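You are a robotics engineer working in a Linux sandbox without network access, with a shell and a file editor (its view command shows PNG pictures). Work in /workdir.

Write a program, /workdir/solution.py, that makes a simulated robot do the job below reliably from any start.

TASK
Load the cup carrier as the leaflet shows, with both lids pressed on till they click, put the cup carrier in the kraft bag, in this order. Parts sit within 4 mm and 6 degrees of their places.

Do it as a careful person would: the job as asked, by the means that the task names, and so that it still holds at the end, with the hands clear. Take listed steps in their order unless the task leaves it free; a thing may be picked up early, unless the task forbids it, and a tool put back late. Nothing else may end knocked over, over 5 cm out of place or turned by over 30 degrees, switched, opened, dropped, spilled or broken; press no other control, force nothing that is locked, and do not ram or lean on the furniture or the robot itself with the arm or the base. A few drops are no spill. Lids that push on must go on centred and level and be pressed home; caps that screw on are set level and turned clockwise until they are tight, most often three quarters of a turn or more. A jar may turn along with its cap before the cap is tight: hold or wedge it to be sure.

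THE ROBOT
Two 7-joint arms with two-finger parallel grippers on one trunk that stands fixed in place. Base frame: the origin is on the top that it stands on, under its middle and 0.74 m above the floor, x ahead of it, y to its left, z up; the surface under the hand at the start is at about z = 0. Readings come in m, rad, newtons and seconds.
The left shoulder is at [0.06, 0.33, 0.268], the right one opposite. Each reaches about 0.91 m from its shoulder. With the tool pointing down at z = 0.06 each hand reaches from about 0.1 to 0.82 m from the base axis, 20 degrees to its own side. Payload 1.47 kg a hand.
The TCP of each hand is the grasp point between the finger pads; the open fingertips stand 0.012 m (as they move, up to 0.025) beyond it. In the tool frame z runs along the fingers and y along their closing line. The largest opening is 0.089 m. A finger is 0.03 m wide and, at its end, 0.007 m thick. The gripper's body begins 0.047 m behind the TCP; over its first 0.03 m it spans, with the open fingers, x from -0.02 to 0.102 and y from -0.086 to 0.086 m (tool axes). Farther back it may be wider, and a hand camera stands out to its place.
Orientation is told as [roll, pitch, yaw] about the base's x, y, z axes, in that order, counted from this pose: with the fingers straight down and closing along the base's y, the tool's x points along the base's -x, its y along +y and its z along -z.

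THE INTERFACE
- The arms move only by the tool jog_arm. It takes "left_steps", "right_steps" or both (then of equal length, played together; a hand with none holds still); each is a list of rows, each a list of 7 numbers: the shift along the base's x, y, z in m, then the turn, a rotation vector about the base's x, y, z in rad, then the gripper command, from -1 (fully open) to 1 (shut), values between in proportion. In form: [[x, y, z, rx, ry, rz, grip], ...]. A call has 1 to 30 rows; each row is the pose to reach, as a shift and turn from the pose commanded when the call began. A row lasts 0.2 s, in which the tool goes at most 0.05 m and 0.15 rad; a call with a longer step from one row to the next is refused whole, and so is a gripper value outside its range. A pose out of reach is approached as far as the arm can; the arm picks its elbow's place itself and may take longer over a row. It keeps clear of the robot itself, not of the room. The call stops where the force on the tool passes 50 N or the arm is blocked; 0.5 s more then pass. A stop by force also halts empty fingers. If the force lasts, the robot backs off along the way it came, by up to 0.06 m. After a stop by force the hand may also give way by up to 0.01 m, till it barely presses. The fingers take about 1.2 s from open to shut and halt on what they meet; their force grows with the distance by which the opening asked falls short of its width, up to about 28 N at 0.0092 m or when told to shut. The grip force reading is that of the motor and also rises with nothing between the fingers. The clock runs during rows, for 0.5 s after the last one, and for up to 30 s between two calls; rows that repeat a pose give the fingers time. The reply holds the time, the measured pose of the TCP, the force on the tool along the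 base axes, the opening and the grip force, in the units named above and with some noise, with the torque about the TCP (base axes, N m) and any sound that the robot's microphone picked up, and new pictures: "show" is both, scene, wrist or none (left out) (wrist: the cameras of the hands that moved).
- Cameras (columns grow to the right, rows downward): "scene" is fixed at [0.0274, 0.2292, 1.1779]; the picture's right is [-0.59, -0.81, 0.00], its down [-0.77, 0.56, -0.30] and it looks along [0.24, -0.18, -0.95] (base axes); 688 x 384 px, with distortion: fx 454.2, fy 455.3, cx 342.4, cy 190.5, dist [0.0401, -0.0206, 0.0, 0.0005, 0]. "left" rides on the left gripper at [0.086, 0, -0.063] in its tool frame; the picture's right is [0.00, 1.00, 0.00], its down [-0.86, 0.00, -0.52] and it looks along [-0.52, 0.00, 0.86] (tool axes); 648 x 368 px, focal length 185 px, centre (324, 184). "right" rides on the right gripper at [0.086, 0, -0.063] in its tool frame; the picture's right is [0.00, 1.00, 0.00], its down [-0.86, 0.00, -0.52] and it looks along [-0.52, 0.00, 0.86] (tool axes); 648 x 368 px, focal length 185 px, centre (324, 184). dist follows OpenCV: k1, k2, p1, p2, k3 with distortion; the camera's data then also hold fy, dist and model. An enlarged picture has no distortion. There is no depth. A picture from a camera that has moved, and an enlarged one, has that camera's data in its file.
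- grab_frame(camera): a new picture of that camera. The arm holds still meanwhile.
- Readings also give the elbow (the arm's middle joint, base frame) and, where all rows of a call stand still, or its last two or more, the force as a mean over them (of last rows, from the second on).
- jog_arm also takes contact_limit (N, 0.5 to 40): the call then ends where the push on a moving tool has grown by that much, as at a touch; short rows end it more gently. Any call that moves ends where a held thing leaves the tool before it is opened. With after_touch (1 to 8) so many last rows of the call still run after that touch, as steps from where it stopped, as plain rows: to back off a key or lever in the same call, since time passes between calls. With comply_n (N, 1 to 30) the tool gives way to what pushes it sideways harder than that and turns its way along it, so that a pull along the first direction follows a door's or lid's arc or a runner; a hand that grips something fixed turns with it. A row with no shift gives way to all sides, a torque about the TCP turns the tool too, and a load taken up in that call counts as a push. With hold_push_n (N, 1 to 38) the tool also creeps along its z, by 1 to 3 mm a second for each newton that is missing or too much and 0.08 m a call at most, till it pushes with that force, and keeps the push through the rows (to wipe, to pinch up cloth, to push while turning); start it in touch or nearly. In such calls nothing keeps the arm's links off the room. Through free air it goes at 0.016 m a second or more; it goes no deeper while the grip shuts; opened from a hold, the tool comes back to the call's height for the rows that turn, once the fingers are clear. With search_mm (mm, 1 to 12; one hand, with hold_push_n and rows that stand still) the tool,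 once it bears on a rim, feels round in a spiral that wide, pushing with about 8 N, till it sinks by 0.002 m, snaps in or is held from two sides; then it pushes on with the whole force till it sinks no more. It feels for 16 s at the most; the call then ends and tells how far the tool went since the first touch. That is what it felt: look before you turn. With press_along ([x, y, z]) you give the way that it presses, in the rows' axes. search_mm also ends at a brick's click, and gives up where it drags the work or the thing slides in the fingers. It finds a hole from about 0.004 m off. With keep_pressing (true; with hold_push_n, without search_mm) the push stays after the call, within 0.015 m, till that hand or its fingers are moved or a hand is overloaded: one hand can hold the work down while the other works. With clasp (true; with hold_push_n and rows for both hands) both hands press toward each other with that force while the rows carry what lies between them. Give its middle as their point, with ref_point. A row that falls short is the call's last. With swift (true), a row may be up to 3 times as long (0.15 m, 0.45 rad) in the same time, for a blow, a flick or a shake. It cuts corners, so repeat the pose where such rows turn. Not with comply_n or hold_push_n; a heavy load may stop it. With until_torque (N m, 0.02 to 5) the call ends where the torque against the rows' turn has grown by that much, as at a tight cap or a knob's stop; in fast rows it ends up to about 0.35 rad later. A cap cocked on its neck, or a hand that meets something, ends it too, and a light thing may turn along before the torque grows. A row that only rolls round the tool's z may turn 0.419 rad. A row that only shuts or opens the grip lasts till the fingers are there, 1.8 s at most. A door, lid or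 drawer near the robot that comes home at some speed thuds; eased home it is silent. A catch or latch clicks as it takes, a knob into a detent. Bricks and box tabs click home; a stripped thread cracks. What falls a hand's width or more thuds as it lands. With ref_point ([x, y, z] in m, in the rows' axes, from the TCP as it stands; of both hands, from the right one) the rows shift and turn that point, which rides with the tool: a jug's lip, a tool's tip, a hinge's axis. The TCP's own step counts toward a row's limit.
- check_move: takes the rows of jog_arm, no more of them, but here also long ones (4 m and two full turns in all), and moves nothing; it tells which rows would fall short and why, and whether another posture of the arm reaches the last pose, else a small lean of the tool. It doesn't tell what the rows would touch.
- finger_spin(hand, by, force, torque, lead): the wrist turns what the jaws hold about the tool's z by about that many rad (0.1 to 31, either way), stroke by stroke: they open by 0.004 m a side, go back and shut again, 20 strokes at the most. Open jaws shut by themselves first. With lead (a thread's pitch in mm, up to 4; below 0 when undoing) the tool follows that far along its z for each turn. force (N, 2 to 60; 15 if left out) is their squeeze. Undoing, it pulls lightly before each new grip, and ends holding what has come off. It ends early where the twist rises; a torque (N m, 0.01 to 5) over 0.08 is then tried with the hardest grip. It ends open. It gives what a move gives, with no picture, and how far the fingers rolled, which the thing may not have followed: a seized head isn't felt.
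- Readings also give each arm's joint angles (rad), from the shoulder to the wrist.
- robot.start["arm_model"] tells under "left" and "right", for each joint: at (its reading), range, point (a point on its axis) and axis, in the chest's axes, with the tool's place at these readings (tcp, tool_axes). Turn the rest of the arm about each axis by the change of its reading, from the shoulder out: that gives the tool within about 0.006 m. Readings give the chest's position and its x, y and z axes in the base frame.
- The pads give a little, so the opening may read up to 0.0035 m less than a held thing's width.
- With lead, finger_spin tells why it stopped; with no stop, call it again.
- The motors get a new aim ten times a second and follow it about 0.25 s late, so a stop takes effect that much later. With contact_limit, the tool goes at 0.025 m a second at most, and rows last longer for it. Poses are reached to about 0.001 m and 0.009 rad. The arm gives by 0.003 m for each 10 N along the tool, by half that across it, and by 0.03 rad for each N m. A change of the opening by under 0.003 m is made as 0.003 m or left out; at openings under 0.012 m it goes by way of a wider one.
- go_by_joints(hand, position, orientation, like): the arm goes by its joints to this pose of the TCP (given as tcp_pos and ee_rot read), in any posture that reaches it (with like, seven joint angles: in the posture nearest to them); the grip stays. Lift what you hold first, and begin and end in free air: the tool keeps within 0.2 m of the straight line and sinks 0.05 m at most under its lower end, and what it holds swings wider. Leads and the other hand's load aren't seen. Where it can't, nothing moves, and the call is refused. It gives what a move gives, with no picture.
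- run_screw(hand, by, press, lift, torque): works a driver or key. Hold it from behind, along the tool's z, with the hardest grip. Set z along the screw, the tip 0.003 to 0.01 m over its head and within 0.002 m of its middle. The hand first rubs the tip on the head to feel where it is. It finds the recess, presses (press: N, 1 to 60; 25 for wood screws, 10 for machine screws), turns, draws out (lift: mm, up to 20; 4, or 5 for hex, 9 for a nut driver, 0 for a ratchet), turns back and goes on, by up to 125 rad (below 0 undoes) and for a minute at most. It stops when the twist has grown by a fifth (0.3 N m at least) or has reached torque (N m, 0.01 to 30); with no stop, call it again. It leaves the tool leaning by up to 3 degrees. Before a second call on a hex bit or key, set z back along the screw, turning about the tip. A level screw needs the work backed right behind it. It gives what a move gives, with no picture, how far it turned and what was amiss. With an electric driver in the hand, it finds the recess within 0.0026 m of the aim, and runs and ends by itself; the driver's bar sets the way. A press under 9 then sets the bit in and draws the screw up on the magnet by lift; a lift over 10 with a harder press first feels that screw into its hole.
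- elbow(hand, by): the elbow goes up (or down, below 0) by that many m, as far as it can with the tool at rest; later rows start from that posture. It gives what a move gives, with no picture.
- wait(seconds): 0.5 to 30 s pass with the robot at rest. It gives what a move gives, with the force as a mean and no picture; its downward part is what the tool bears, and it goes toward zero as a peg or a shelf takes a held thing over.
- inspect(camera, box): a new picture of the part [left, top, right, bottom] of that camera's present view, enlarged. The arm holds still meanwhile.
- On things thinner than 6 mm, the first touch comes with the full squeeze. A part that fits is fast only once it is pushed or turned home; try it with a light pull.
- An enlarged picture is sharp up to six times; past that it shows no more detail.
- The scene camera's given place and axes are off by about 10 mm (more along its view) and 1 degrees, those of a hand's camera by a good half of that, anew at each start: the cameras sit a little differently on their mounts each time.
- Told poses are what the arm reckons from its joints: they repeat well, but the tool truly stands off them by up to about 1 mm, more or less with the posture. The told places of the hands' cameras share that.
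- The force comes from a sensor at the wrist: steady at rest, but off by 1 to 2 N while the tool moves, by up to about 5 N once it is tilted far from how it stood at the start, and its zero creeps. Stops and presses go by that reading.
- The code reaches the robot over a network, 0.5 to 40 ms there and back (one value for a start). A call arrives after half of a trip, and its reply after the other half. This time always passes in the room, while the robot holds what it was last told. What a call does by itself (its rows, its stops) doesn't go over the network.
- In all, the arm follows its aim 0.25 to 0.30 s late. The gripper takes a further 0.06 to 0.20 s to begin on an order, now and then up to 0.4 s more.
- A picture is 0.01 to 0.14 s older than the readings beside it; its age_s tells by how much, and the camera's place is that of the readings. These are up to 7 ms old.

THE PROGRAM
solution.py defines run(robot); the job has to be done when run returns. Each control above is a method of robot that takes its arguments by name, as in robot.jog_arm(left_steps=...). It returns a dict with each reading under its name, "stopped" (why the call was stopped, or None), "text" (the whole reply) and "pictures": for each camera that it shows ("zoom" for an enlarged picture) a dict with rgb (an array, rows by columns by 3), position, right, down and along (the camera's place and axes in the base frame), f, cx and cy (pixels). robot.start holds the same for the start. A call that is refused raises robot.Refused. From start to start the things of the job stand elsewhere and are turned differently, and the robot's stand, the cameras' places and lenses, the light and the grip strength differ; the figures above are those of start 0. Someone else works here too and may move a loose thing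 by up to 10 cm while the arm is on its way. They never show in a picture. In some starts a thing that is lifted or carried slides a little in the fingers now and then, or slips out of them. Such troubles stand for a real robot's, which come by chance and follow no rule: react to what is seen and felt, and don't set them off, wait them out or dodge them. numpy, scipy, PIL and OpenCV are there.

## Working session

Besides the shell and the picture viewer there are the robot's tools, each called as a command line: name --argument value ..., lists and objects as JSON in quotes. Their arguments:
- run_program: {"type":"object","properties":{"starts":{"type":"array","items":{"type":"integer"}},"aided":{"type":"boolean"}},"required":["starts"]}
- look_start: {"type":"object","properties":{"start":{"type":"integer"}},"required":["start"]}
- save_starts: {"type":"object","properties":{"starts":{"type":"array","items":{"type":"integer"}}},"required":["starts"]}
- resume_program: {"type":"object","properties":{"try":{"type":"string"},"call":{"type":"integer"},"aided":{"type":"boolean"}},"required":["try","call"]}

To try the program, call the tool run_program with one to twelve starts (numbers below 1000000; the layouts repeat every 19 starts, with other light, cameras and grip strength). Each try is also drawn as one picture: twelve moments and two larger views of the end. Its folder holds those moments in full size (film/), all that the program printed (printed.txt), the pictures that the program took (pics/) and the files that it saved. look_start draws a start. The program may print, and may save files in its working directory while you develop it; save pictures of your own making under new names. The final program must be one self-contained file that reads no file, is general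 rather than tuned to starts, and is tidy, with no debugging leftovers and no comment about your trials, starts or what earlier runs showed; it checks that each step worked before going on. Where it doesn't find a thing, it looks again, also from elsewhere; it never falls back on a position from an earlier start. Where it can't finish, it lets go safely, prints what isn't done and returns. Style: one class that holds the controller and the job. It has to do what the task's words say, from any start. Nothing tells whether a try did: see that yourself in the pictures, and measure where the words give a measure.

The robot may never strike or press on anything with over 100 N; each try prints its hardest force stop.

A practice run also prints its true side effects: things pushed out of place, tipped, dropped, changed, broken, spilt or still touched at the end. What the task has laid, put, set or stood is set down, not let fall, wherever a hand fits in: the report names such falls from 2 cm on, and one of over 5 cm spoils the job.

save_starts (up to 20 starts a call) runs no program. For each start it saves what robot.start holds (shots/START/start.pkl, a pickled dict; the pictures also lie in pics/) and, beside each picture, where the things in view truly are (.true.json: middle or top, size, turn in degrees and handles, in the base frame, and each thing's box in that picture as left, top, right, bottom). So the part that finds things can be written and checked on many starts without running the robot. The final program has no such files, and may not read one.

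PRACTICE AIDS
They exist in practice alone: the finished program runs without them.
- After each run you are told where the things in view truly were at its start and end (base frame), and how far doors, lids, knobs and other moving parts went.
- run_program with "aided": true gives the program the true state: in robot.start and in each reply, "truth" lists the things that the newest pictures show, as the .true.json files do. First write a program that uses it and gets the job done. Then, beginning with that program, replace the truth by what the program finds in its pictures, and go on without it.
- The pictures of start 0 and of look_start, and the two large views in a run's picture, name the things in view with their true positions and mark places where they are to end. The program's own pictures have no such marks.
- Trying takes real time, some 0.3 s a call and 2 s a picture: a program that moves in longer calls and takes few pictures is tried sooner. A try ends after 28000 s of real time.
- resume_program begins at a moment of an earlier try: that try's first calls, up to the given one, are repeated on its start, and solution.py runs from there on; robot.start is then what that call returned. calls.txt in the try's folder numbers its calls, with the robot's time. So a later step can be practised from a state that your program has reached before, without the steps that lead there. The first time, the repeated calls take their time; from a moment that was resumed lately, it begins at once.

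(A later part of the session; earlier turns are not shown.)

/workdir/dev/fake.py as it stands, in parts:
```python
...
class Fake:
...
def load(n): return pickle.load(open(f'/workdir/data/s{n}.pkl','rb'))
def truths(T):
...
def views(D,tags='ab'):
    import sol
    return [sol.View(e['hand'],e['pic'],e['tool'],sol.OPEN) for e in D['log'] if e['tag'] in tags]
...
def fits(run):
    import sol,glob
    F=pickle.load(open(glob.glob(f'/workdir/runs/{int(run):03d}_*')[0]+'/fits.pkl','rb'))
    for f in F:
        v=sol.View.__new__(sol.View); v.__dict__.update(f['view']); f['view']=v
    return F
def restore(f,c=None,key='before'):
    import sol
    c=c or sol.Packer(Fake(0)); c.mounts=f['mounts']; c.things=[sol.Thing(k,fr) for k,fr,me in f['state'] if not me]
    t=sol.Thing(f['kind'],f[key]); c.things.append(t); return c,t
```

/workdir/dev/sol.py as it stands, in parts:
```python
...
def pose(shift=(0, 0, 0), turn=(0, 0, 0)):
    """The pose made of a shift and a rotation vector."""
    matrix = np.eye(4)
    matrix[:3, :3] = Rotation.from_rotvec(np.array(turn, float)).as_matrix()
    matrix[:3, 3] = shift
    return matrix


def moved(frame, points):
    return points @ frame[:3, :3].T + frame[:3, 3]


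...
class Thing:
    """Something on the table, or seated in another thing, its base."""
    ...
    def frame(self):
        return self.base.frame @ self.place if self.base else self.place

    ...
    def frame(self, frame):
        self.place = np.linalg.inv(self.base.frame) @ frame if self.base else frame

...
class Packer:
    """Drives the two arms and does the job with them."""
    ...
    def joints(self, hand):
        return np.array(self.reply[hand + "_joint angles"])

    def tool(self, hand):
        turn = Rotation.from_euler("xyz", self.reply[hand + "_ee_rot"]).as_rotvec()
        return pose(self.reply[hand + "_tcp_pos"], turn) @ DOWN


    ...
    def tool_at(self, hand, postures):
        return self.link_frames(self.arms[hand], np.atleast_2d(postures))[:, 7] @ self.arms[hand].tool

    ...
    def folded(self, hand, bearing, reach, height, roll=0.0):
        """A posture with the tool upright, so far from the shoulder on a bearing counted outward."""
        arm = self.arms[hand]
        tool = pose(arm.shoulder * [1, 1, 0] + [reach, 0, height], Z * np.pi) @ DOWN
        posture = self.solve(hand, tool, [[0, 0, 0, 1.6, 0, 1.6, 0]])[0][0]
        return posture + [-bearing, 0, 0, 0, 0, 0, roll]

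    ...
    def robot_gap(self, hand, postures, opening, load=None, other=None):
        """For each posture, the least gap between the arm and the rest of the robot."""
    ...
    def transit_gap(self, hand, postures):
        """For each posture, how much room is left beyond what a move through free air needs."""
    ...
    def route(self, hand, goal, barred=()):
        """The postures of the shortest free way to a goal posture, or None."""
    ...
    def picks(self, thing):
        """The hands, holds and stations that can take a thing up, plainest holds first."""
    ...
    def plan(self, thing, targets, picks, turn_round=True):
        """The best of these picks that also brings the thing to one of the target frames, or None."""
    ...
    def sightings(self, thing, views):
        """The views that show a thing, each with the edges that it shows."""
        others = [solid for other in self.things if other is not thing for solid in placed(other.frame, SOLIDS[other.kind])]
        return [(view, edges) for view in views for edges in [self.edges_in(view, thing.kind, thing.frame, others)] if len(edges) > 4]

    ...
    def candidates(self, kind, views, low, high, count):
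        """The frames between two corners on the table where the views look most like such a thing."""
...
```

resume_program --try "015_start0" --call 274

```text
start 0: the program ran to its end; ended at 382 s after 51 calls; force stops 0; side effects: sip lid is still touched; picture: runs/017_start0/film.png
truly, at the start (base frame, m): cup carrier middle [0.266, -0.155, 0.089], turned -19.0 degrees; black tea cup middle [0.265, 0.016, 0.058], turned -67.0 degrees; syrup vial middle [0.437, 0.349, 0.035], turned 159.0 degrees; green tea cup middle [0.176, 0.116, 0.058], turned 2.0 degrees; syrup vial middle [0.171, 0.26, 0.035], turned -115.0 degrees; paper-wrapped straw middle [0.409, 0.272, 0.08], turned -74.0 degrees; paper-wrapped straw middle [0.361, 0.258, 0.08], turned -74.0 degrees; napkin bundle middle [0.289, 0.238, 0.05], turned -164.0 degrees; sip lid middle [0.406, 0.027, 0.01], turned -129.0 degrees; sip lid middle [0.007, 0.131, 0.01], turned -161.0 degrees; kraft bag middle [0.259, -0.41, 0.075]
truly, at the end (base frame, m): cup carrier middle [0.267, -0.156, 0.089], turned -19.0 degrees; black tea cup middle [0.213, -0.156, 0.069], turned -117.0 degrees; syrup vial middle [0.325, -0.137, 0.047], turned 125.0 degrees; green tea cup middle [0.31, -0.19, 0.069], turned 88.0 degrees; syrup vial middle [0.234, -0.105, 0.047], turned 60.0 degrees; paper-wrapped straw middle [0.409, 0.272, 0.08], turned -74.0 degrees; paper-wrapped straw middle [0.361, 0.258, 0.08], turned -74.0 degrees; napkin bundle middle [0.28, -0.12, 0.057], turned -20.0 degrees; sip lid middle [0.312, -0.191, 0.147], turned -117.0 degrees; sip lid middle [0.007, 0.131, 0.01], turned -161.0 degrees; kraft bag middle [0.259, -0.41, 0.075]; leaflet middle [0.616, 0.06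, 0.133], turned -85.0 degrees
[0. 0. 0.] 1 0 [] [0. 0. 0. 0. 0. 0.] [0. 0. 0.] [0. 0. 0. 0. 0. 0.]
[ 0.  0. 80.] 4 0 [] [ 0.1  0.6 -0.1 -2.   0.   2. ] [0.  0.3 0.1] [0.  0.3 0.1 0.  0.  2. ]
[  0.   0. -80.] 4 0 [] [ 0.2 -0.4  0.5  0.   1.   0. ] [ 0.1 -0.1  0.1] [ 0.1 -0.2  0.2  0.   0.   0. ]
[ 0.  0. 80.] 4 0 [] [ 0.3  0.6 -0.2  0.   0.   2. ] [ 0.5  0.7 -0.1] [ 0.5  0.6 -0.1  0.   0.   2. ]
[  0.   0. -80.] 16 0 [] [0.4 0.1 0.  0.  0.  0. ] [0.8 0.3 0.2] [0.8 0.3 0.2 0.  0.  2. ]
[  0.   0. -10.] 2 0 [] [ 0.1  0.8 -0.1  0.   0.   0. ] [0.3 0.6 0.4] [0.3 0.6 0.4 0.  0.  2. ]
[1. 0. 0.] 1 0 [] [0.3 0.  0.3 0.  0.  2. ] [0.2 0.  0.3] [0.2 0.  0.3 0.  0.  2. ]
[1. 0. 0.] 1 0 [] [0.7 0.4 0.3 0.  0.  2. ] [0.6 0.4 0.2] [0.6 0.4 0.2 0.  0.  2. ]
[-1.  0.  0.] 1 0 [] [ 0.1 -0.1  0.1  0.   0.   0. ] [ 0.3 -0.1  0.1] [ 0.3 -0.1  0.1  0.   0.   2. ]
[-1.  0.  0.] 1 0 [] [0.4 0.6 0.  0.  0.  0. ] [0.5 0.6 0. ] [0.4 0.6 0.  0.  0.  0. ]
[0. 1. 0.] 1 0 [] [ 0.4 -0.4  0.   0.   0.   0. ] [ 0.4 -0.4  0. ] [ 0.4 -0.4  0.   0.   0.   2. ]
[ 0. -1.  0.] 1 0 [] [0.4 0.6 0.  0.  0.  0. ] [0.5 0.6 0. ] [0.5 0.6 0.  0.  0.  2. ]
[  0.   0. -10.] 2 0 ['contact_limit'] [0.5 0.3 0.1 0.  0.  0. ] [0.6 0.3 0.1] [0.6 0.3 0.2 0.  0.  0. ]
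[ 0.  0. 20.] 4 0 ['contact_limit'] [0.5 0.6 0.4 0.  0.  0. ] [ 0.5  0.6 -0.1] [0.5 0.6 0.  0.  0.  2. ]
[  0.   0. -20.] 4 0 ['contact_limit'] [ 0.3  0.6 -0.5  0.   0.   0. ] [0.3 0.5 0. ] [ 0.3  0.5 -0.1  0.   0.   0. ]
[ 0.  0. 20.] 4 3 [] [0.4 0.3 0.2 0.  0.  0. ] [0.4 0.3 0.1] [0.4 0.3 0.1 0.  0.  0. ]
[  0.   0. -20.] 20 0 [] [ 0.1  0.3 -0.1  0.   0.   0. ] [0.2 0.2 0.2] [0.2 0.2 0.2 0.  0.  0. ]
```

```bash
cd /workdir && cat > dev/lidexp2.py <<'E'
import sys; sys.path.insert(0,'dev')
from fake import *; from sol import *
F=fits(15); cup=F[118]['after']; lid=F[119]['after']; tool=F[119]['view'].tool
shift=moved(cup,Z*0.115)-lid[:3,3]
open('solution.py','w').write(f'''
import numpy as np
np.set_printoptions(precision=1,suppress=True,linewidth=200)
def run(robot):
    g=1-2*0.041/0.089; h='left'; A=np.array({(tool[:3,:3]).tolist()}); A[:,2]=[0,0,1]; A[2,:2]=0
    p0=np.array(robot.start['left_tcp_pos'])+{shift.tolist()}
    def step(d,n=1,hold=0,**kw):
        r=robot.jog_arm(left_steps=[[*(np.array(d)*min(k+1,n)/n).tolist(),0,0,0,g] for k in range(n+hold)],**kw)
        return np.array(r['left_tcp_pos']),np.array(r['left_contact_force']),np.array(r['left_ft_torque']),r
    p=np.array(robot.start['left_tcp_pos'])
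    for o in [(0,0),(1,0),(-1,0),(0,1),(0,-1),(2,0),(-2,0),(0,2),(0,-2),(3,0),(0,3),(0,0)]:
        off=A@np.r_[o,0]*1e-3
        for i in range(2): p,f,t,r=step(p0+off+[0,0,0.003]-p,2,1)
        r=robot.wait(seconds=0.5); t0=np.array(r['left_ft_torque']); f0=np.array(r['left_contact_force']); pa=np.array(r['left_tcp_pos'])
        p,f,t,r=step([0,0,-0.006],6,2)
        r=robot.wait(seconds=0.5); t=np.array(r['left_ft_torque'])-t0; f=np.array(r['left_contact_force'])-f0
        print(o,(pa-p0)@A*1e3,(p-p0)@A*1e3,f@A,t@A*1e3,'at',np.cross(f,t)@A/(f@f)*1e3 if f[2]>1 else '',[t['tilt'] for t in robot.grab_frame(camera='left')['truth'] if 'lid' in t['name']])
        p,f,t,r=step([0,0,0.006],2)
''')
E
python3 dev/lidexp2.py
```

```text
(no output)
```

resume_program --try "015_start0" --call 274 --aided true

```text
start 0: the program ran to its end; ended at 395 s after 84 calls; force stops 0; side effects: sip lid is still touched; picture: runs/018_start0/film.png
truly, at the start (base frame, m): cup carrier middle [0.266, -0.155, 0.089], turned -19.0 degrees; black tea cup middle [0.265, 0.016, 0.058], turned -67.0 degrees; syrup vial middle [0.437, 0.349, 0.035], turned 159.0 degrees; green tea cup middle [0.176, 0.116, 0.058], turned 2.0 degrees; syrup vial middle [0.171, 0.26, 0.035], turned -115.0 degrees; paper-wrapped straw middle [0.409, 0.272, 0.08], turned -74.0 degrees; paper-wrapped straw middle [0.361, 0.258, 0.08], turned -74.0 degrees; napkin bundle middle [0.289, 0.238, 0.05], turned -164.0 degrees; sip lid middle [0.406, 0.027, 0.01], turned -129.0 degrees; sip lid middle [0.007, 0.131, 0.01], turned -161.0 degrees; kraft bag middle [0.259, -0.41, 0.075]
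truly, at the end (base frame, m): cup carrier middle [0.267, -0.157, 0.089], turned -19.0 degrees; black tea cup middle [0.213, -0.156, 0.069], turned -117.0 degrees; syrup vial middle [0.325, -0.138, 0.047], turned 125.0 degrees; green tea cup middle [0.31, -0.191, 0.069], turned 88.0 degrees; syrup vial middle [0.234, -0.106, 0.047], turned 60.0 degrees; paper-wrapped straw middle [0.409, 0.272, 0.08], turned -74.0 degrees; paper-wrapped straw middle [0.361, 0.258, 0.08], turned -74.0 degrees; napkin bundle middle [0.28, -0.12, 0.057], turned -20.0 degrees; sip lid middle [0.309, -0.19, 0.14], turned -117.0 degrees; sip lid middle [0.007, 0.131, 0.01], turned -161.0 degrees; kraft bag middle [0.259, -0.41, 0.075]; leaflet middle [0.616, 0.06, 0.133], turned -85.0 degrees
(0, 0) [0.6 0.2 3. ] [ 0.5  0.3 -3. ] [-0.2  0.   0. ] [0. 0. 0.] at  [0, 0]
(1, 0) [ 0.3 -0.8  2.9] [ 0.6 -0.4 -3.2] [-0.5  0.1  0.2] [-11.1  19.4  10. ] at  [0, 0]
(-1, 0) [-1.5 -0.6  2.2] [-0.9 -0.3 -0. ] [-0.4 -0.2  4.8] [ -8.5 149.7  10. ] at [31.   1.6  2.6] [0, 0]
(0, 1) [0.1 0.7 3.3] [ 0.5  0.6 -2.8] [ 0.1 -0.1 -0.7] [ 33.3 -22.1   0. ] at  [0, 0]
(0, -1) [ 0.3 -1.6  3.5] [ 1.  -1.2 -0. ] [-0.8  0.3  5. ] [-127.5  -83.4  -40. ] at [-15.8  26.   -3.9] [0, 0]
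(2, 0) [2.4 0.3 3. ] [ 2.4  0.3 -0.1] [-1.2 -0.2  4.2] [-38.7 -58.3 -10. ] at [-12.9   9.1  -3.3] [1, 0]
(-2, 0) [-1.7 -0.4  2.8] [-1.2  0.2  0.1] [-0.2 -0.1  4. ] [ 13.7 147.    0. ] at [36.6 -3.4  1.7] [0, 0]
(0, 2) [0.3 2.3 3.2] [ 0.7  2.5 -0.1] [ 0.2 -0.2  4.6] [158.1 -33.   10. ] at [ -7.  -34.1  -1.6] [0, 0]
(0, -2) [ 0.2 -1.7  2.6] [ 0.3 -1.4 -0. ] [-0.6 -0.4  3.6] [-75.   49.8 -10. ] at [12.9 20.4  4.7] [0, 0]
(3, 0) [ 3.3 -0.4  3. ] [ 3.2  1.  -0.8] [-0.7 -0.6  4.1] [  44.5 -113.6   10. ] at [-26.  -10.7  -5.9] [1, 0]
(0, 3) [-0.5  3.4  3.2] [0.6 3.8 0.3] [-0.1 -0.2  3.8] [74.8 58.3 10. ] at [ 15.4 -19.7  -0.4] [0, 0]
(0, 0) [-0.5  0.4  3.6] [0.2 0.4 0.1] [-0.1 -0.1  3.2] [-50.   69.3 -10. ] at [21.5 15.7  0.8] [0, 0]
```

```bash
cd /workdir && cat > /tmp/x.py <<'E'
import sys,time; sys.path.insert(0,'dev')
from fake import *; from sol import *
for n,k in ((1,'bag'),(18,'bag'),(3,'leaflet'),(8,'stand')):
    c=Packer(Fake(n)); D=load(n); V=views(D); T=truths(D['truth']); c.mounts=pickle.load(open(f'data/m{n}.pkl','rb'))
    print([t.frame[:2,3] for t in T if t.kind==k])
    for f in c.candidates(k,V,np.array([-0.15,-0.75]),np.array([0.8 if k=='leaflet' else 0.62,0.85]),6):
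        th=Thing(k,f); q=c.fit(th,V,0.02); print('  ',th.frame[:2,3],round(np.degrees(np.arctan2(f[1,0],f[0,0]))),'%.2f'%q,sum(len(e) for _,e in c.sightings(th,V))/len(EDGES[k]))
F=fits(15); c,t=restore(F[-1],key='after')
c.reply=dict(c.reply)
for h in SIDE: c.reply[h+'_joint angles']=c.folded(h,2.8,0.35,0.5)
lid=[t for t in c.all('lid') if t.frame[0,3]<0.1][0]; cup=min(c.all('cup'),key=lambda t:t.frame[0,3]); c.working='left'
p=c.plan(lid,[cup.frame@pose(Z*0.115)],c.picks(lid)); print(p.hand,p.pick.above,c.transit_gap(p.hand,p.pick.above[None]),c.robot_gap(p.hand,p.pick.above,0.074))
c.opening['right']=0.074
print(c.route('right',p.pick.above))
E
python3 /tmp/x.py; tail -8 runs/015_start0/calls.txt
```

```text
[array([ 0.255, -0.51 ])]
   [ 0.258 -0.507] 0 0.51 3.242857142857143
   [0.024 0.479] 88 0.50 6.128571428571429
   [ 0.529 -0.071] 8 0.08 3.942857142857143
   [ 0.559 -0.276] 8 0.04 2.0142857142857142
   [0.637 0.479] 92 0.54 1.4285714285714286
   [0.208 0.479] 88 0.27 8.614285714285714
[array([ 0.255, -0.51 ])]
   [ 0.255 -0.511] 0 0.65 2.9714285714285715
   [0.024 0.479] 88 0.53 6.314285714285714
   [0.565 0.124] 176 0.07 2.557142857142857
   [0.271 0.075] 88 0.10 9.614285714285714
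   [ 0.555 -0.066] 176 0.09 2.7714285714285714
   [0.213 0.479] 92 0.28 8.9
[array([0.593, 0.406])]
   [0.589 0.407] -96 0.47 11.87962962962963
   [0.423 0.411] 88 0.11 3.0925925925925926
   [0.006 0.295] 176 0.08 7.231481481481482
   [0.171 0.385] -136 0.07 7.962962962962963
   [0.02  0.486] 92 0.10 10.5
   [0.171 0.736] 176 0.41 0.3333333333333333
[array([0.198, 0.186])]
   [0.199 0.186] 168 0.65 12.6
   [ 0.351 -0.187] 124 0.19 10.85
   [0.269 0.171] 168 0.39 13.31
   [0.232 0.039] 32 0.10 12.85
   [ 0.307 -0.444] 88 0.11 5.8
   [ 0.516 -0.205] 92 0.11 10.29
right [ 0.852 -0.047  0.82   2.008  0.038  1.166  0.609] [0.029] [0.049]
None
315 342.3 s jog_arm
316 343.4 s wait
317 343.4 s grab_frame
318 343.4 s inspect
319 346.9 s go_by_joints
320 350.0 s go_by_joints
321 353.1 s go_by_joints
322 354.5 s jog_arm
```

```bash
cd /workdir && cat > /tmp/x.py <<'E'
import sys,time; sys.path.insert(0,'dev')
from fake import *; from sol import *
F=fits(15); c,t=restore(F[-1],key='after')
c.reply=dict(c.reply)
for h in SIDE: c.reply[h+'_joint angles']=c.folded(h,2.8,0.35,0.5)
g=np.array([ 0.852, -0.047,  0.82,   2.008,  0.038,  1.166,  0.609]); h='right'; c.opening['right']=0.074
print(c.joints(h),c.transit_gap(h,c.joints(h)[None]),c.transit_gap(h,g[None]))
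print(c.tool_at(h,g))
for s in c.arms[h].stops[:15]:
    s=s+np.r_[np.zeros(6),g[6]]; P=np.linspace(s,g,15); print(s,c.transit_gap(h,P).min().round(3),c.robot_gap(h,P,0.074).min().round(3),c.transit_gap(h,np.linspace(s,c.joints(h),40)).min().round(3))
E
python3 /tmp/x.py
```

```text
[-2.8   -0.265 -0.     1.513 -0.     1.894  0.   ] [0.007] [0.029]
[[[ 0.5    0.866 -0.001  0.007]
  [ 0.866 -0.5   -0.     0.131]
  [-0.    -0.001 -1.     0.252]
  [ 0.     0.     0.     1.   ]]]
[ 1.6   -0.613  0.     1.44   0.     2.314  0.61 ] 0.006 0.026 -0.034
[ 1.6   -0.502  0.     1.865 -0.     1.779  0.609] 0.027 0.047 -0.034
[ 1.6    0.106 -0.     1.268 -0.     1.767  0.609] -0.034 -0.014 -0.034
[ 1.2   -0.613  0.     1.44   0.     2.314  0.61 ] 0.026 0.046 -0.034
[ 1.2   -0.502  0.     1.865 -0.     1.779  0.609] 0.028 0.048 -0.034
[ 1.2    0.106 -0.     1.268 -0.     1.767  0.609] -0.0 0.02 -0.034
[ 0.8   -0.613  0.     1.44   0.     2.314  0.61 ] 0.025 0.045 -0.034
[ 0.8   -0.502  0.     1.865 -0.     1.779  0.609] 0.027 0.047 -0.034
[ 0.8    0.106 -0.     1.268 -0.     1.767  0.609] 0.011 0.031 -0.034
[ 0.4   -0.613  0.     1.44   0.     2.314  0.61 ] 0.027 0.047 -0.034
[ 0.4   -0.502  0.     1.865 -0.     1.779  0.609] 0.029 0.049 -0.034
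[ 0.4    0.106 -0.     1.268 -0.     1.767  0.609] 0.016 0.036 -0.034
[-0.    -0.613  0.     1.44   0.     2.314  0.61 ] 0.026 0.046 -0.034
[-0.    -0.502  0.     1.865 -0.     1.779  0.609] 0.029 0.049 -0.034
[-0.     0.106 -0.     1.268 -0.     1.767  0.609] 0.02 0.04 -0.034
```

```bash
cd /workdir && ls && wc -l src/*.py && cat build.sh && cat src/00_head.py src/10_things.py
```

```text
build.sh
cams.py
data
dev
ov.py
pics
runs
shots
solution.py
src
start0
  165 src/00_head.py
   61 src/10_things.py
   93 src/12_edges.py
   73 src/15_class.py
   97 src/20_kin.py
  106 src/30_motion.py
  109 src/40_plan.py
  182 src/50_see.py
  125 src/60_find.py
  152 src/70_job.py
 1163 total
#!/bin/sh
# usage: build.sh [extra files]  -> solution.py
cd /workdir; cat src/[0-9]*.py > dev/sol.py; cat dev/sol.py "$@" > solution.py
"""Load the cup carrier as the leaflet shows, then put it in the kraft bag.

The hand cameras are calibrated on the scene, every thing is found by its edges, and each part is
measured again before it is gripped, in the fingers and over its place. One arm works at a time
while the other is parked behind the table. Lengths are in m, angles in rad, poses are 4 x 4
matrices, and the frame of a thing has its origin under the middle of its foot.
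"""
import heapq
from itertools import combinations, islice
from types import SimpleNamespace

import cv2
import numpy as np
from scipy.ndimage import gaussian_filter1d, maximum_filter
from scipy.optimize import least_squares
from scipy.spatial.distance import cdist
from scipy.spatial.transform import Rotation

X, Y, Z = np.eye(3)
DOWN = np.diag([-1.0, 1.0, -1.0, 1.0])
SIDE = {"left": 1, "right": -1}
OTHER = {"left": "right", "right": "left"}
OPEN = 0.089
RELEASE = 0.011
ROBOT_MARGIN = 0.02


# ---------------------------------------------------------------------------------- geometry

def pose(shift=(0, 0, 0), turn=(0, 0, 0)):
    """The pose made of a shift and a rotation vector."""
    matrix = np.eye(4)
    matrix[:3, :3] = Rotation.from_rotvec(np.array(turn, float)).as_matrix()
    matrix[:3, 3] = shift
    return matrix


def moved(frame, points):
    return points @ frame[:3, :3].T + frame[:3, 3]


def turn_between(start, end):
    """The rotation vector, in base axes, that takes one pose's axes to another's."""
    return Rotation.from_matrix(end[..., :3, :3] @ np.swapaxes(start[..., :3, :3], -1, -2)).as_rotvec()


def upright(frame, pivot):
    """A frame with its lean taken out by a turn about one of its own points."""
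    return pose(moved(frame, pivot), Z * np.arctan2(frame[1, 0] - frame[0, 1], frame[0, 0] + frame[1, 1])) @ pose(-pivot)


def unit(vectors):
    return vectors / np.maximum(np.linalg.norm(vectors, axis=-1, keepdims=True), 1e-12)


def block(x, y, z, corner=0.0):
    """A solid spanning these ranges, its upright edges rounded: (pose, half sizes, corner radius)."""
    spans = np.array([x, y, z], float)
    return pose(spans.mean(1)), np.abs(spans[:, 1] - spans[:, 0]) / 2, corner


def post(radius, low, high, x=0.0):
    return block((x - radius, x + radius), (-radius, radius), (low, high), radius)


def placed(frame, solids):
    return [(frame @ at, half, corner) for at, half, corner in solids]


def distance(points, solids):
    """Signed distance from points to the nearest of the solids."""
    nearest = np.full(points.shape[:-1], 1.0)
    for at, half, corner in solids:
        x, y, z = np.moveaxis(np.abs((points - at[:3, 3]) @ at[:3, :3]) - half + [corner, corner, 0], -1, 0)
        side = np.hypot(np.maximum(x, 0), np.maximum(y, 0)) + np.minimum(np.maximum(x, y), 0) - corner
        gap = np.hypot(np.maximum(side, 0), np.maximum(z, 0)) + np.minimum(np.maximum(side, z), 0)
        nearest = np.minimum(nearest, gap)
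    return nearest


def hidden(points, eye, solids, grown):
    """Which points the solids, grown by so much, hide from the eye."""
    result = np.zeros(len(points), bool)
    for at, half, corner in solids:
        start, half = (eye - at[:3, 3]) @ at[:3, :3], np.maximum(half + grown, 3e-4)
        ray = (points - eye) @ at[:3, :3] + 1e-12
        cuts = np.sort([(half - start) / ray, (-half - start) / ray], 0)
        enter, leave = np.maximum(cuts[0].max(1), 0), np.minimum(cuts[1].min(1), 1)
        if corner and abs(corner + grown - half[0]) < 1e-6:
            nearest = np.clip(-ray[:, :2] @ start[:2] / (ray[:, :2] ** 2).sum(1), enter, leave)
            leave[np.hypot(*(start + nearest[:, None] * ray)[:, :2].T) > half[0]] = -1
        result |= enter < leave
    return result


def skin(solids, spacing):
    """Points spread over the surfaces of solids."""
    clouds = []
    for at, half, corner in solids:
        grid = np.stack(np.meshgrid(*[np.linspace(-h, h, int(2 * h / spacing) + 2) for h in half]), -1).reshape(-1, 3)
        grid = grid[(np.abs(grid) > half - 1e-9).any(1)]
        core = np.clip(grid[:, :2], corner - half[:2], half[:2] - corner)
        out = grid[:, :2] - core
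        grid[:, :2] = core + unit(out) * np.minimum(np.linalg.norm(out, axis=1, keepdims=True), corner)
        clouds.append(moved(at, grid))
    return np.vstack(clouds)


def beads(start, end, radius):
    """Spheres (x, y, z, radius) that fill a capsule."""
    count = int(np.linalg.norm(np.subtract(end, start)) / (0.8 * radius)) + 2
    return np.c_[np.linspace(start, end, count), np.full(count, radius)]


# ---------------------------------------------------------------------------------- the robot's shape

# Capsules of the left arm with all joints at zero, from its shoulder: (joints before it, from, to, radius).
LINKS = (
    (0, (0, 0, -0.25), (0, 0, -0.11), 0.052),
    (0, (-0.05, 0, -0.245), (-0.09, 0, -0.245), 0.025),
    (1, (0, 0, -0.11), (0, 0, 0), 0.049),
    (2, (0, -0.066, 0), (0, -0.066, 0.1), 0.05),
    (2, (0, -0.03, 0.1), (0, 0, 0.11), 0.048),
    (2, (0, 0, 0.14), (0, 0, 0.2), 0.047),
    (3, (0, 0, 0.23), (0.0525, -0.025, 0.293), 0.047),
    (4, (0.0525, 0.02, 0.293), (0.0525, 0.068, 0.293), 0.046),
    (4, (0.03, 0.068, 0.32), (-0.025, 0.06, 0.38), 0.044),
    (4, (-0.025, 0, 0.38), (-0.025, 0, 0.47), 0.041),
    (5, (-0.025, 0.02, 0.5), (-0.025, 0.065, 0.56), 0.036),
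    (5, (-0.025, 0.065, 0.59), (-0.025, 0.06, 0.635), 0.04),
    (6, (-0.025, 0, 0.635), (-0.101, 0, 0.64), 0.044),
    (6, (-0.101, 0, 0.67), (-0.101, 0, 0.72), 0.04),
)
MAST = np.vstack([beads((0, 0, 0.1), (-0.19, 0, 0.77), 0.027), beads((-0.13, 0, 0.09), (0.04, 0, 0.09), 0.037),
                  beads((-0.01, 0, 0.02), (-0.01, 0, 0.04), 0.056), beads((-0.13, -0.04, 0.8), (-0.13, 0.04, 0.8), 0.07)])
HAND_BODY = [block((-0.026, 0.035), (-0.053, 0.053), (-0.083, -0.047), 0.012),
             block((-0.038, 0.038), (-0.053, 0.053), (-0.175, -0.083), 0.025),
             block((-0.058, -0.03), (-0.016, 0.016), (-0.125, -0.08)), post(0.039, -0.25, -0.175)]
HAND_CAMERA = [block((0.072, 0.112), (-0.017, 0.017), (-0.102, -0.06)),
               block((0.035, 0.08), (-0.008, 0.008), (-0.13, -0.088))]


def fingertip(opening):
    """How far the fingertips stand beyond the TCP."""
    return np.sqrt(0.0547 ** 2 - (opening / 2 - 0.0095) ** 2) - 0.03


def fingers(opening):
    tip, pad = fingertip(opening), opening / 2
    steps = ((0.016, 0.007, tip, tip - 0.008), (0.016, 0.0145, tip - 0.008, tip - 0.046),
             (0.014, 0.028, tip - 0.046, tip - 0.058), (0.014, 0.052 - 0.09 * opening, tip - 0.058, -0.085))
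    return [block((-wide, wide), (side * pad, side * (pad + thick)), (front, back))
            for side in (1, -1) for wide, thick, front, back in steps]


def hand_beads(opening):
    """A coarse cover of the hand by spheres, in the tool frame."""
    tip, pad = fingertip(opening), opening / 2
    parts = [beads((-0.04, 0, -0.1), (0.093, 0, -0.082), 0.024)]
    for side in (1, -1):
        parts += [beads((0.004, side * 0.02, -0.075), (0, side * 0.014, -0.14), 0.037),
                  beads((0, side * (pad + 0.004), tip - 0.014), (0, side * (pad + 0.006), tip - 0.045), 0.016),
                  beads((0, side * (pad + 0.018), tip - 0.06), (0, side * (pad + 0.03), -0.065), 0.017)]
    return np.vstack(parts)

# ---------------------------------------------------------------------------------- the things

BOARD = pose((0, -0.0965, 0.0095), X * 1.005)
SOLIDS = {
    "vial": [post(0.011, 0, 0.07)],
    "napkin": [block((-0.025, 0.025), (-0.007, 0.007), (0, 0.09))],
    "cup": [post(0.024, 0, 0.04), post(0.027, 0.04, 0.085), post(0.03, 0.085, 0.115)],
    "lid": [post(0.0325, 0, 0.008), post(0.026, 0.008, 0.02)],
    "straw": [post(0.005, 0, 0.15)],
    "stand": [block((-0.095, 0.095), (-0.0275, 0.0275), (0, 0.04))],
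    "carrier": [block((-0.097, 0.097), (-0.057, 0.057), (0, 0.05)), block((-0.003, 0.003), (-0.049, 0.021), (0.05, 0.177))],
    "bag": [block((side * 0.088, side * 0.095), (-0.137, 0.137), (0, 0.155)) for side in (1, -1)]
           + [block((-0.095, 0.095), (side * 0.128, side * 0.137), (0, 0.155)) for side in (1, -1)],
    "leaflet": placed(BOARD, [block((-0.21, 0.21), (0, 0.297), (-0.16, 0))]),
}
BAG_HANDLES = block((-0.095, 0.19), (-0.065, 0.065), (0.15, 0.27))
WALL = block((-2, 2), (0.08, 1), (-1, 2))
# Until the wall has been seen, the arms stay inside the nearest places where it could stand.
UNSEEN = [solid for side in (1, 0, -1) for solid in placed(pose((0.06, 0.33 * side, 0), Z * side * np.pi / 4),
                                                           [block((0.31 if side else 0.62, 1), (-2, 2), (-1, 2))])]
TABLE = block((-2, 2), (-2, 2), (-1, 0))


def holds(point, depth, width, spread, yaws=(0,), cost=1.0):
    """Upright and leaning ways to pinch a thing at a point, the fingers ending so far below it."""
    ways = []
    for yaw in yaws:
        for tilt in (0, 0.15, -0.15, 0.3, -0.3, 0.45, -0.45, 0.6, -0.6):
            aside = np.clip(0.02 * tilt, -0.008, 0.008)
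            bite = (depth - (0.016 - abs(aside)) * np.sin(abs(tilt))) / np.cos(tilt)
            tool = pose(point, Z * yaw) @ pose(turn=Y * tilt) @ DOWN @ pose((aside, 0, bite - fingertip(width)))
            ways.append(SimpleNamespace(tool=tool, point=np.array(point), width=width, spread=spread, cost=cost * abs(tilt)))
    return sorted(ways, key=lambda way: way.cost)


HOLDS = {
    "vial": holds((0, 0, 0.061), 0.009, 0.022, 0.042, cost=0.5),
    "napkin": holds((0, 0, 0.083), 0.007, 0.05, 0.064, [np.pi / 2], 0.3),
    "cup": holds((0, 0, 0.107), 0.011, 0.059, 0.082),
    "lid": holds((0, 0, 0.015), 0.0052, 0.052, 0.074, cost=1.3),
    "straw": holds((0, 0, 0.139), 0.009, 0.01, 0.028, cost=0.7),
    "carrier": holds((0, -0.014, 0.165), 0.011, 0.006, 0.022, [np.pi / 2, -np.pi / 2]),
}
ROUND = np.array([pose(turn=Z * yaw) for yaw in np.radians(np.arange(0, 360, 15))])
SPINS = dict.fromkeys(("napkin", "carrier"), ROUND[::12])
HOVER = {"vial": 0.19, "napkin": 0.19, "cup": 0.19, "lid": 0.22, "straw": 0.19, "carrier": 0.27}
BEADS = {"vial": beads(Z * 0.008, Z * 0.05, 0.013), "straw": beads(Z * 0.006, Z * 0.13, 0.008),
         "cup": beads(Z * 0.02, Z * 0.09, 0.032), "lid": beads(Z * 0.01, Z * 0.011, 0.033),
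         "napkin": np.vstack([beads((x, 0, 0.01), (x, 0, 0.08), 0.016) for x in (-0.014, 0.014)]),
         "carrier": np.vstack([beads((-0.075, y, z), (0.075, y, z), 0.027) for y in (-0.034, 0.034) for z in (0.025, 0.075, 0.125)])}
SEATS = {"vial": [(0.049, 0.036, 0.012), (-0.049, 0.036, 0.012)], "napkin": [(0, 0.036, 0.012)],
         "cup": [(-0.0515, -0.0175, 0.012), (0.0515, -0.0175, 0.012)], "straw": [(0.08, 0.036, 0.012), (-0.08, 0.036, 0.012)]}


STOCK = [("napkin", (0.05, 0, 0.005)), ("straw", (-0.025, 0, 0.005)), ("straw", (-0.075, 0, 0.005))]
COUNTS = {"leaflet": 1, "bag": 1, "carrier": 1, "stand": 1, "cup": 2, "lid": 2, "vial": 2}
SPOTS = {"right": [(0.3, -0.28), (0.26, -0.06), (0.3, -0.5), (0.42, -0.1), (0.1, -0.58)],
         "left": [(0.26, 0.06), (0.3, 0.28), (0.25, 0.52), (0.08, 0.58), (0.42, 0.2)]}
APPROACH = {"vial": 0.046, "napkin": 0.046, "cup": 0.05, "lid": 0.03, "straw": 0.046, "carrier": 0.17}
WEIGHT = {"cup": 2.5, "carrier": 6}
SURE = 0.3
```

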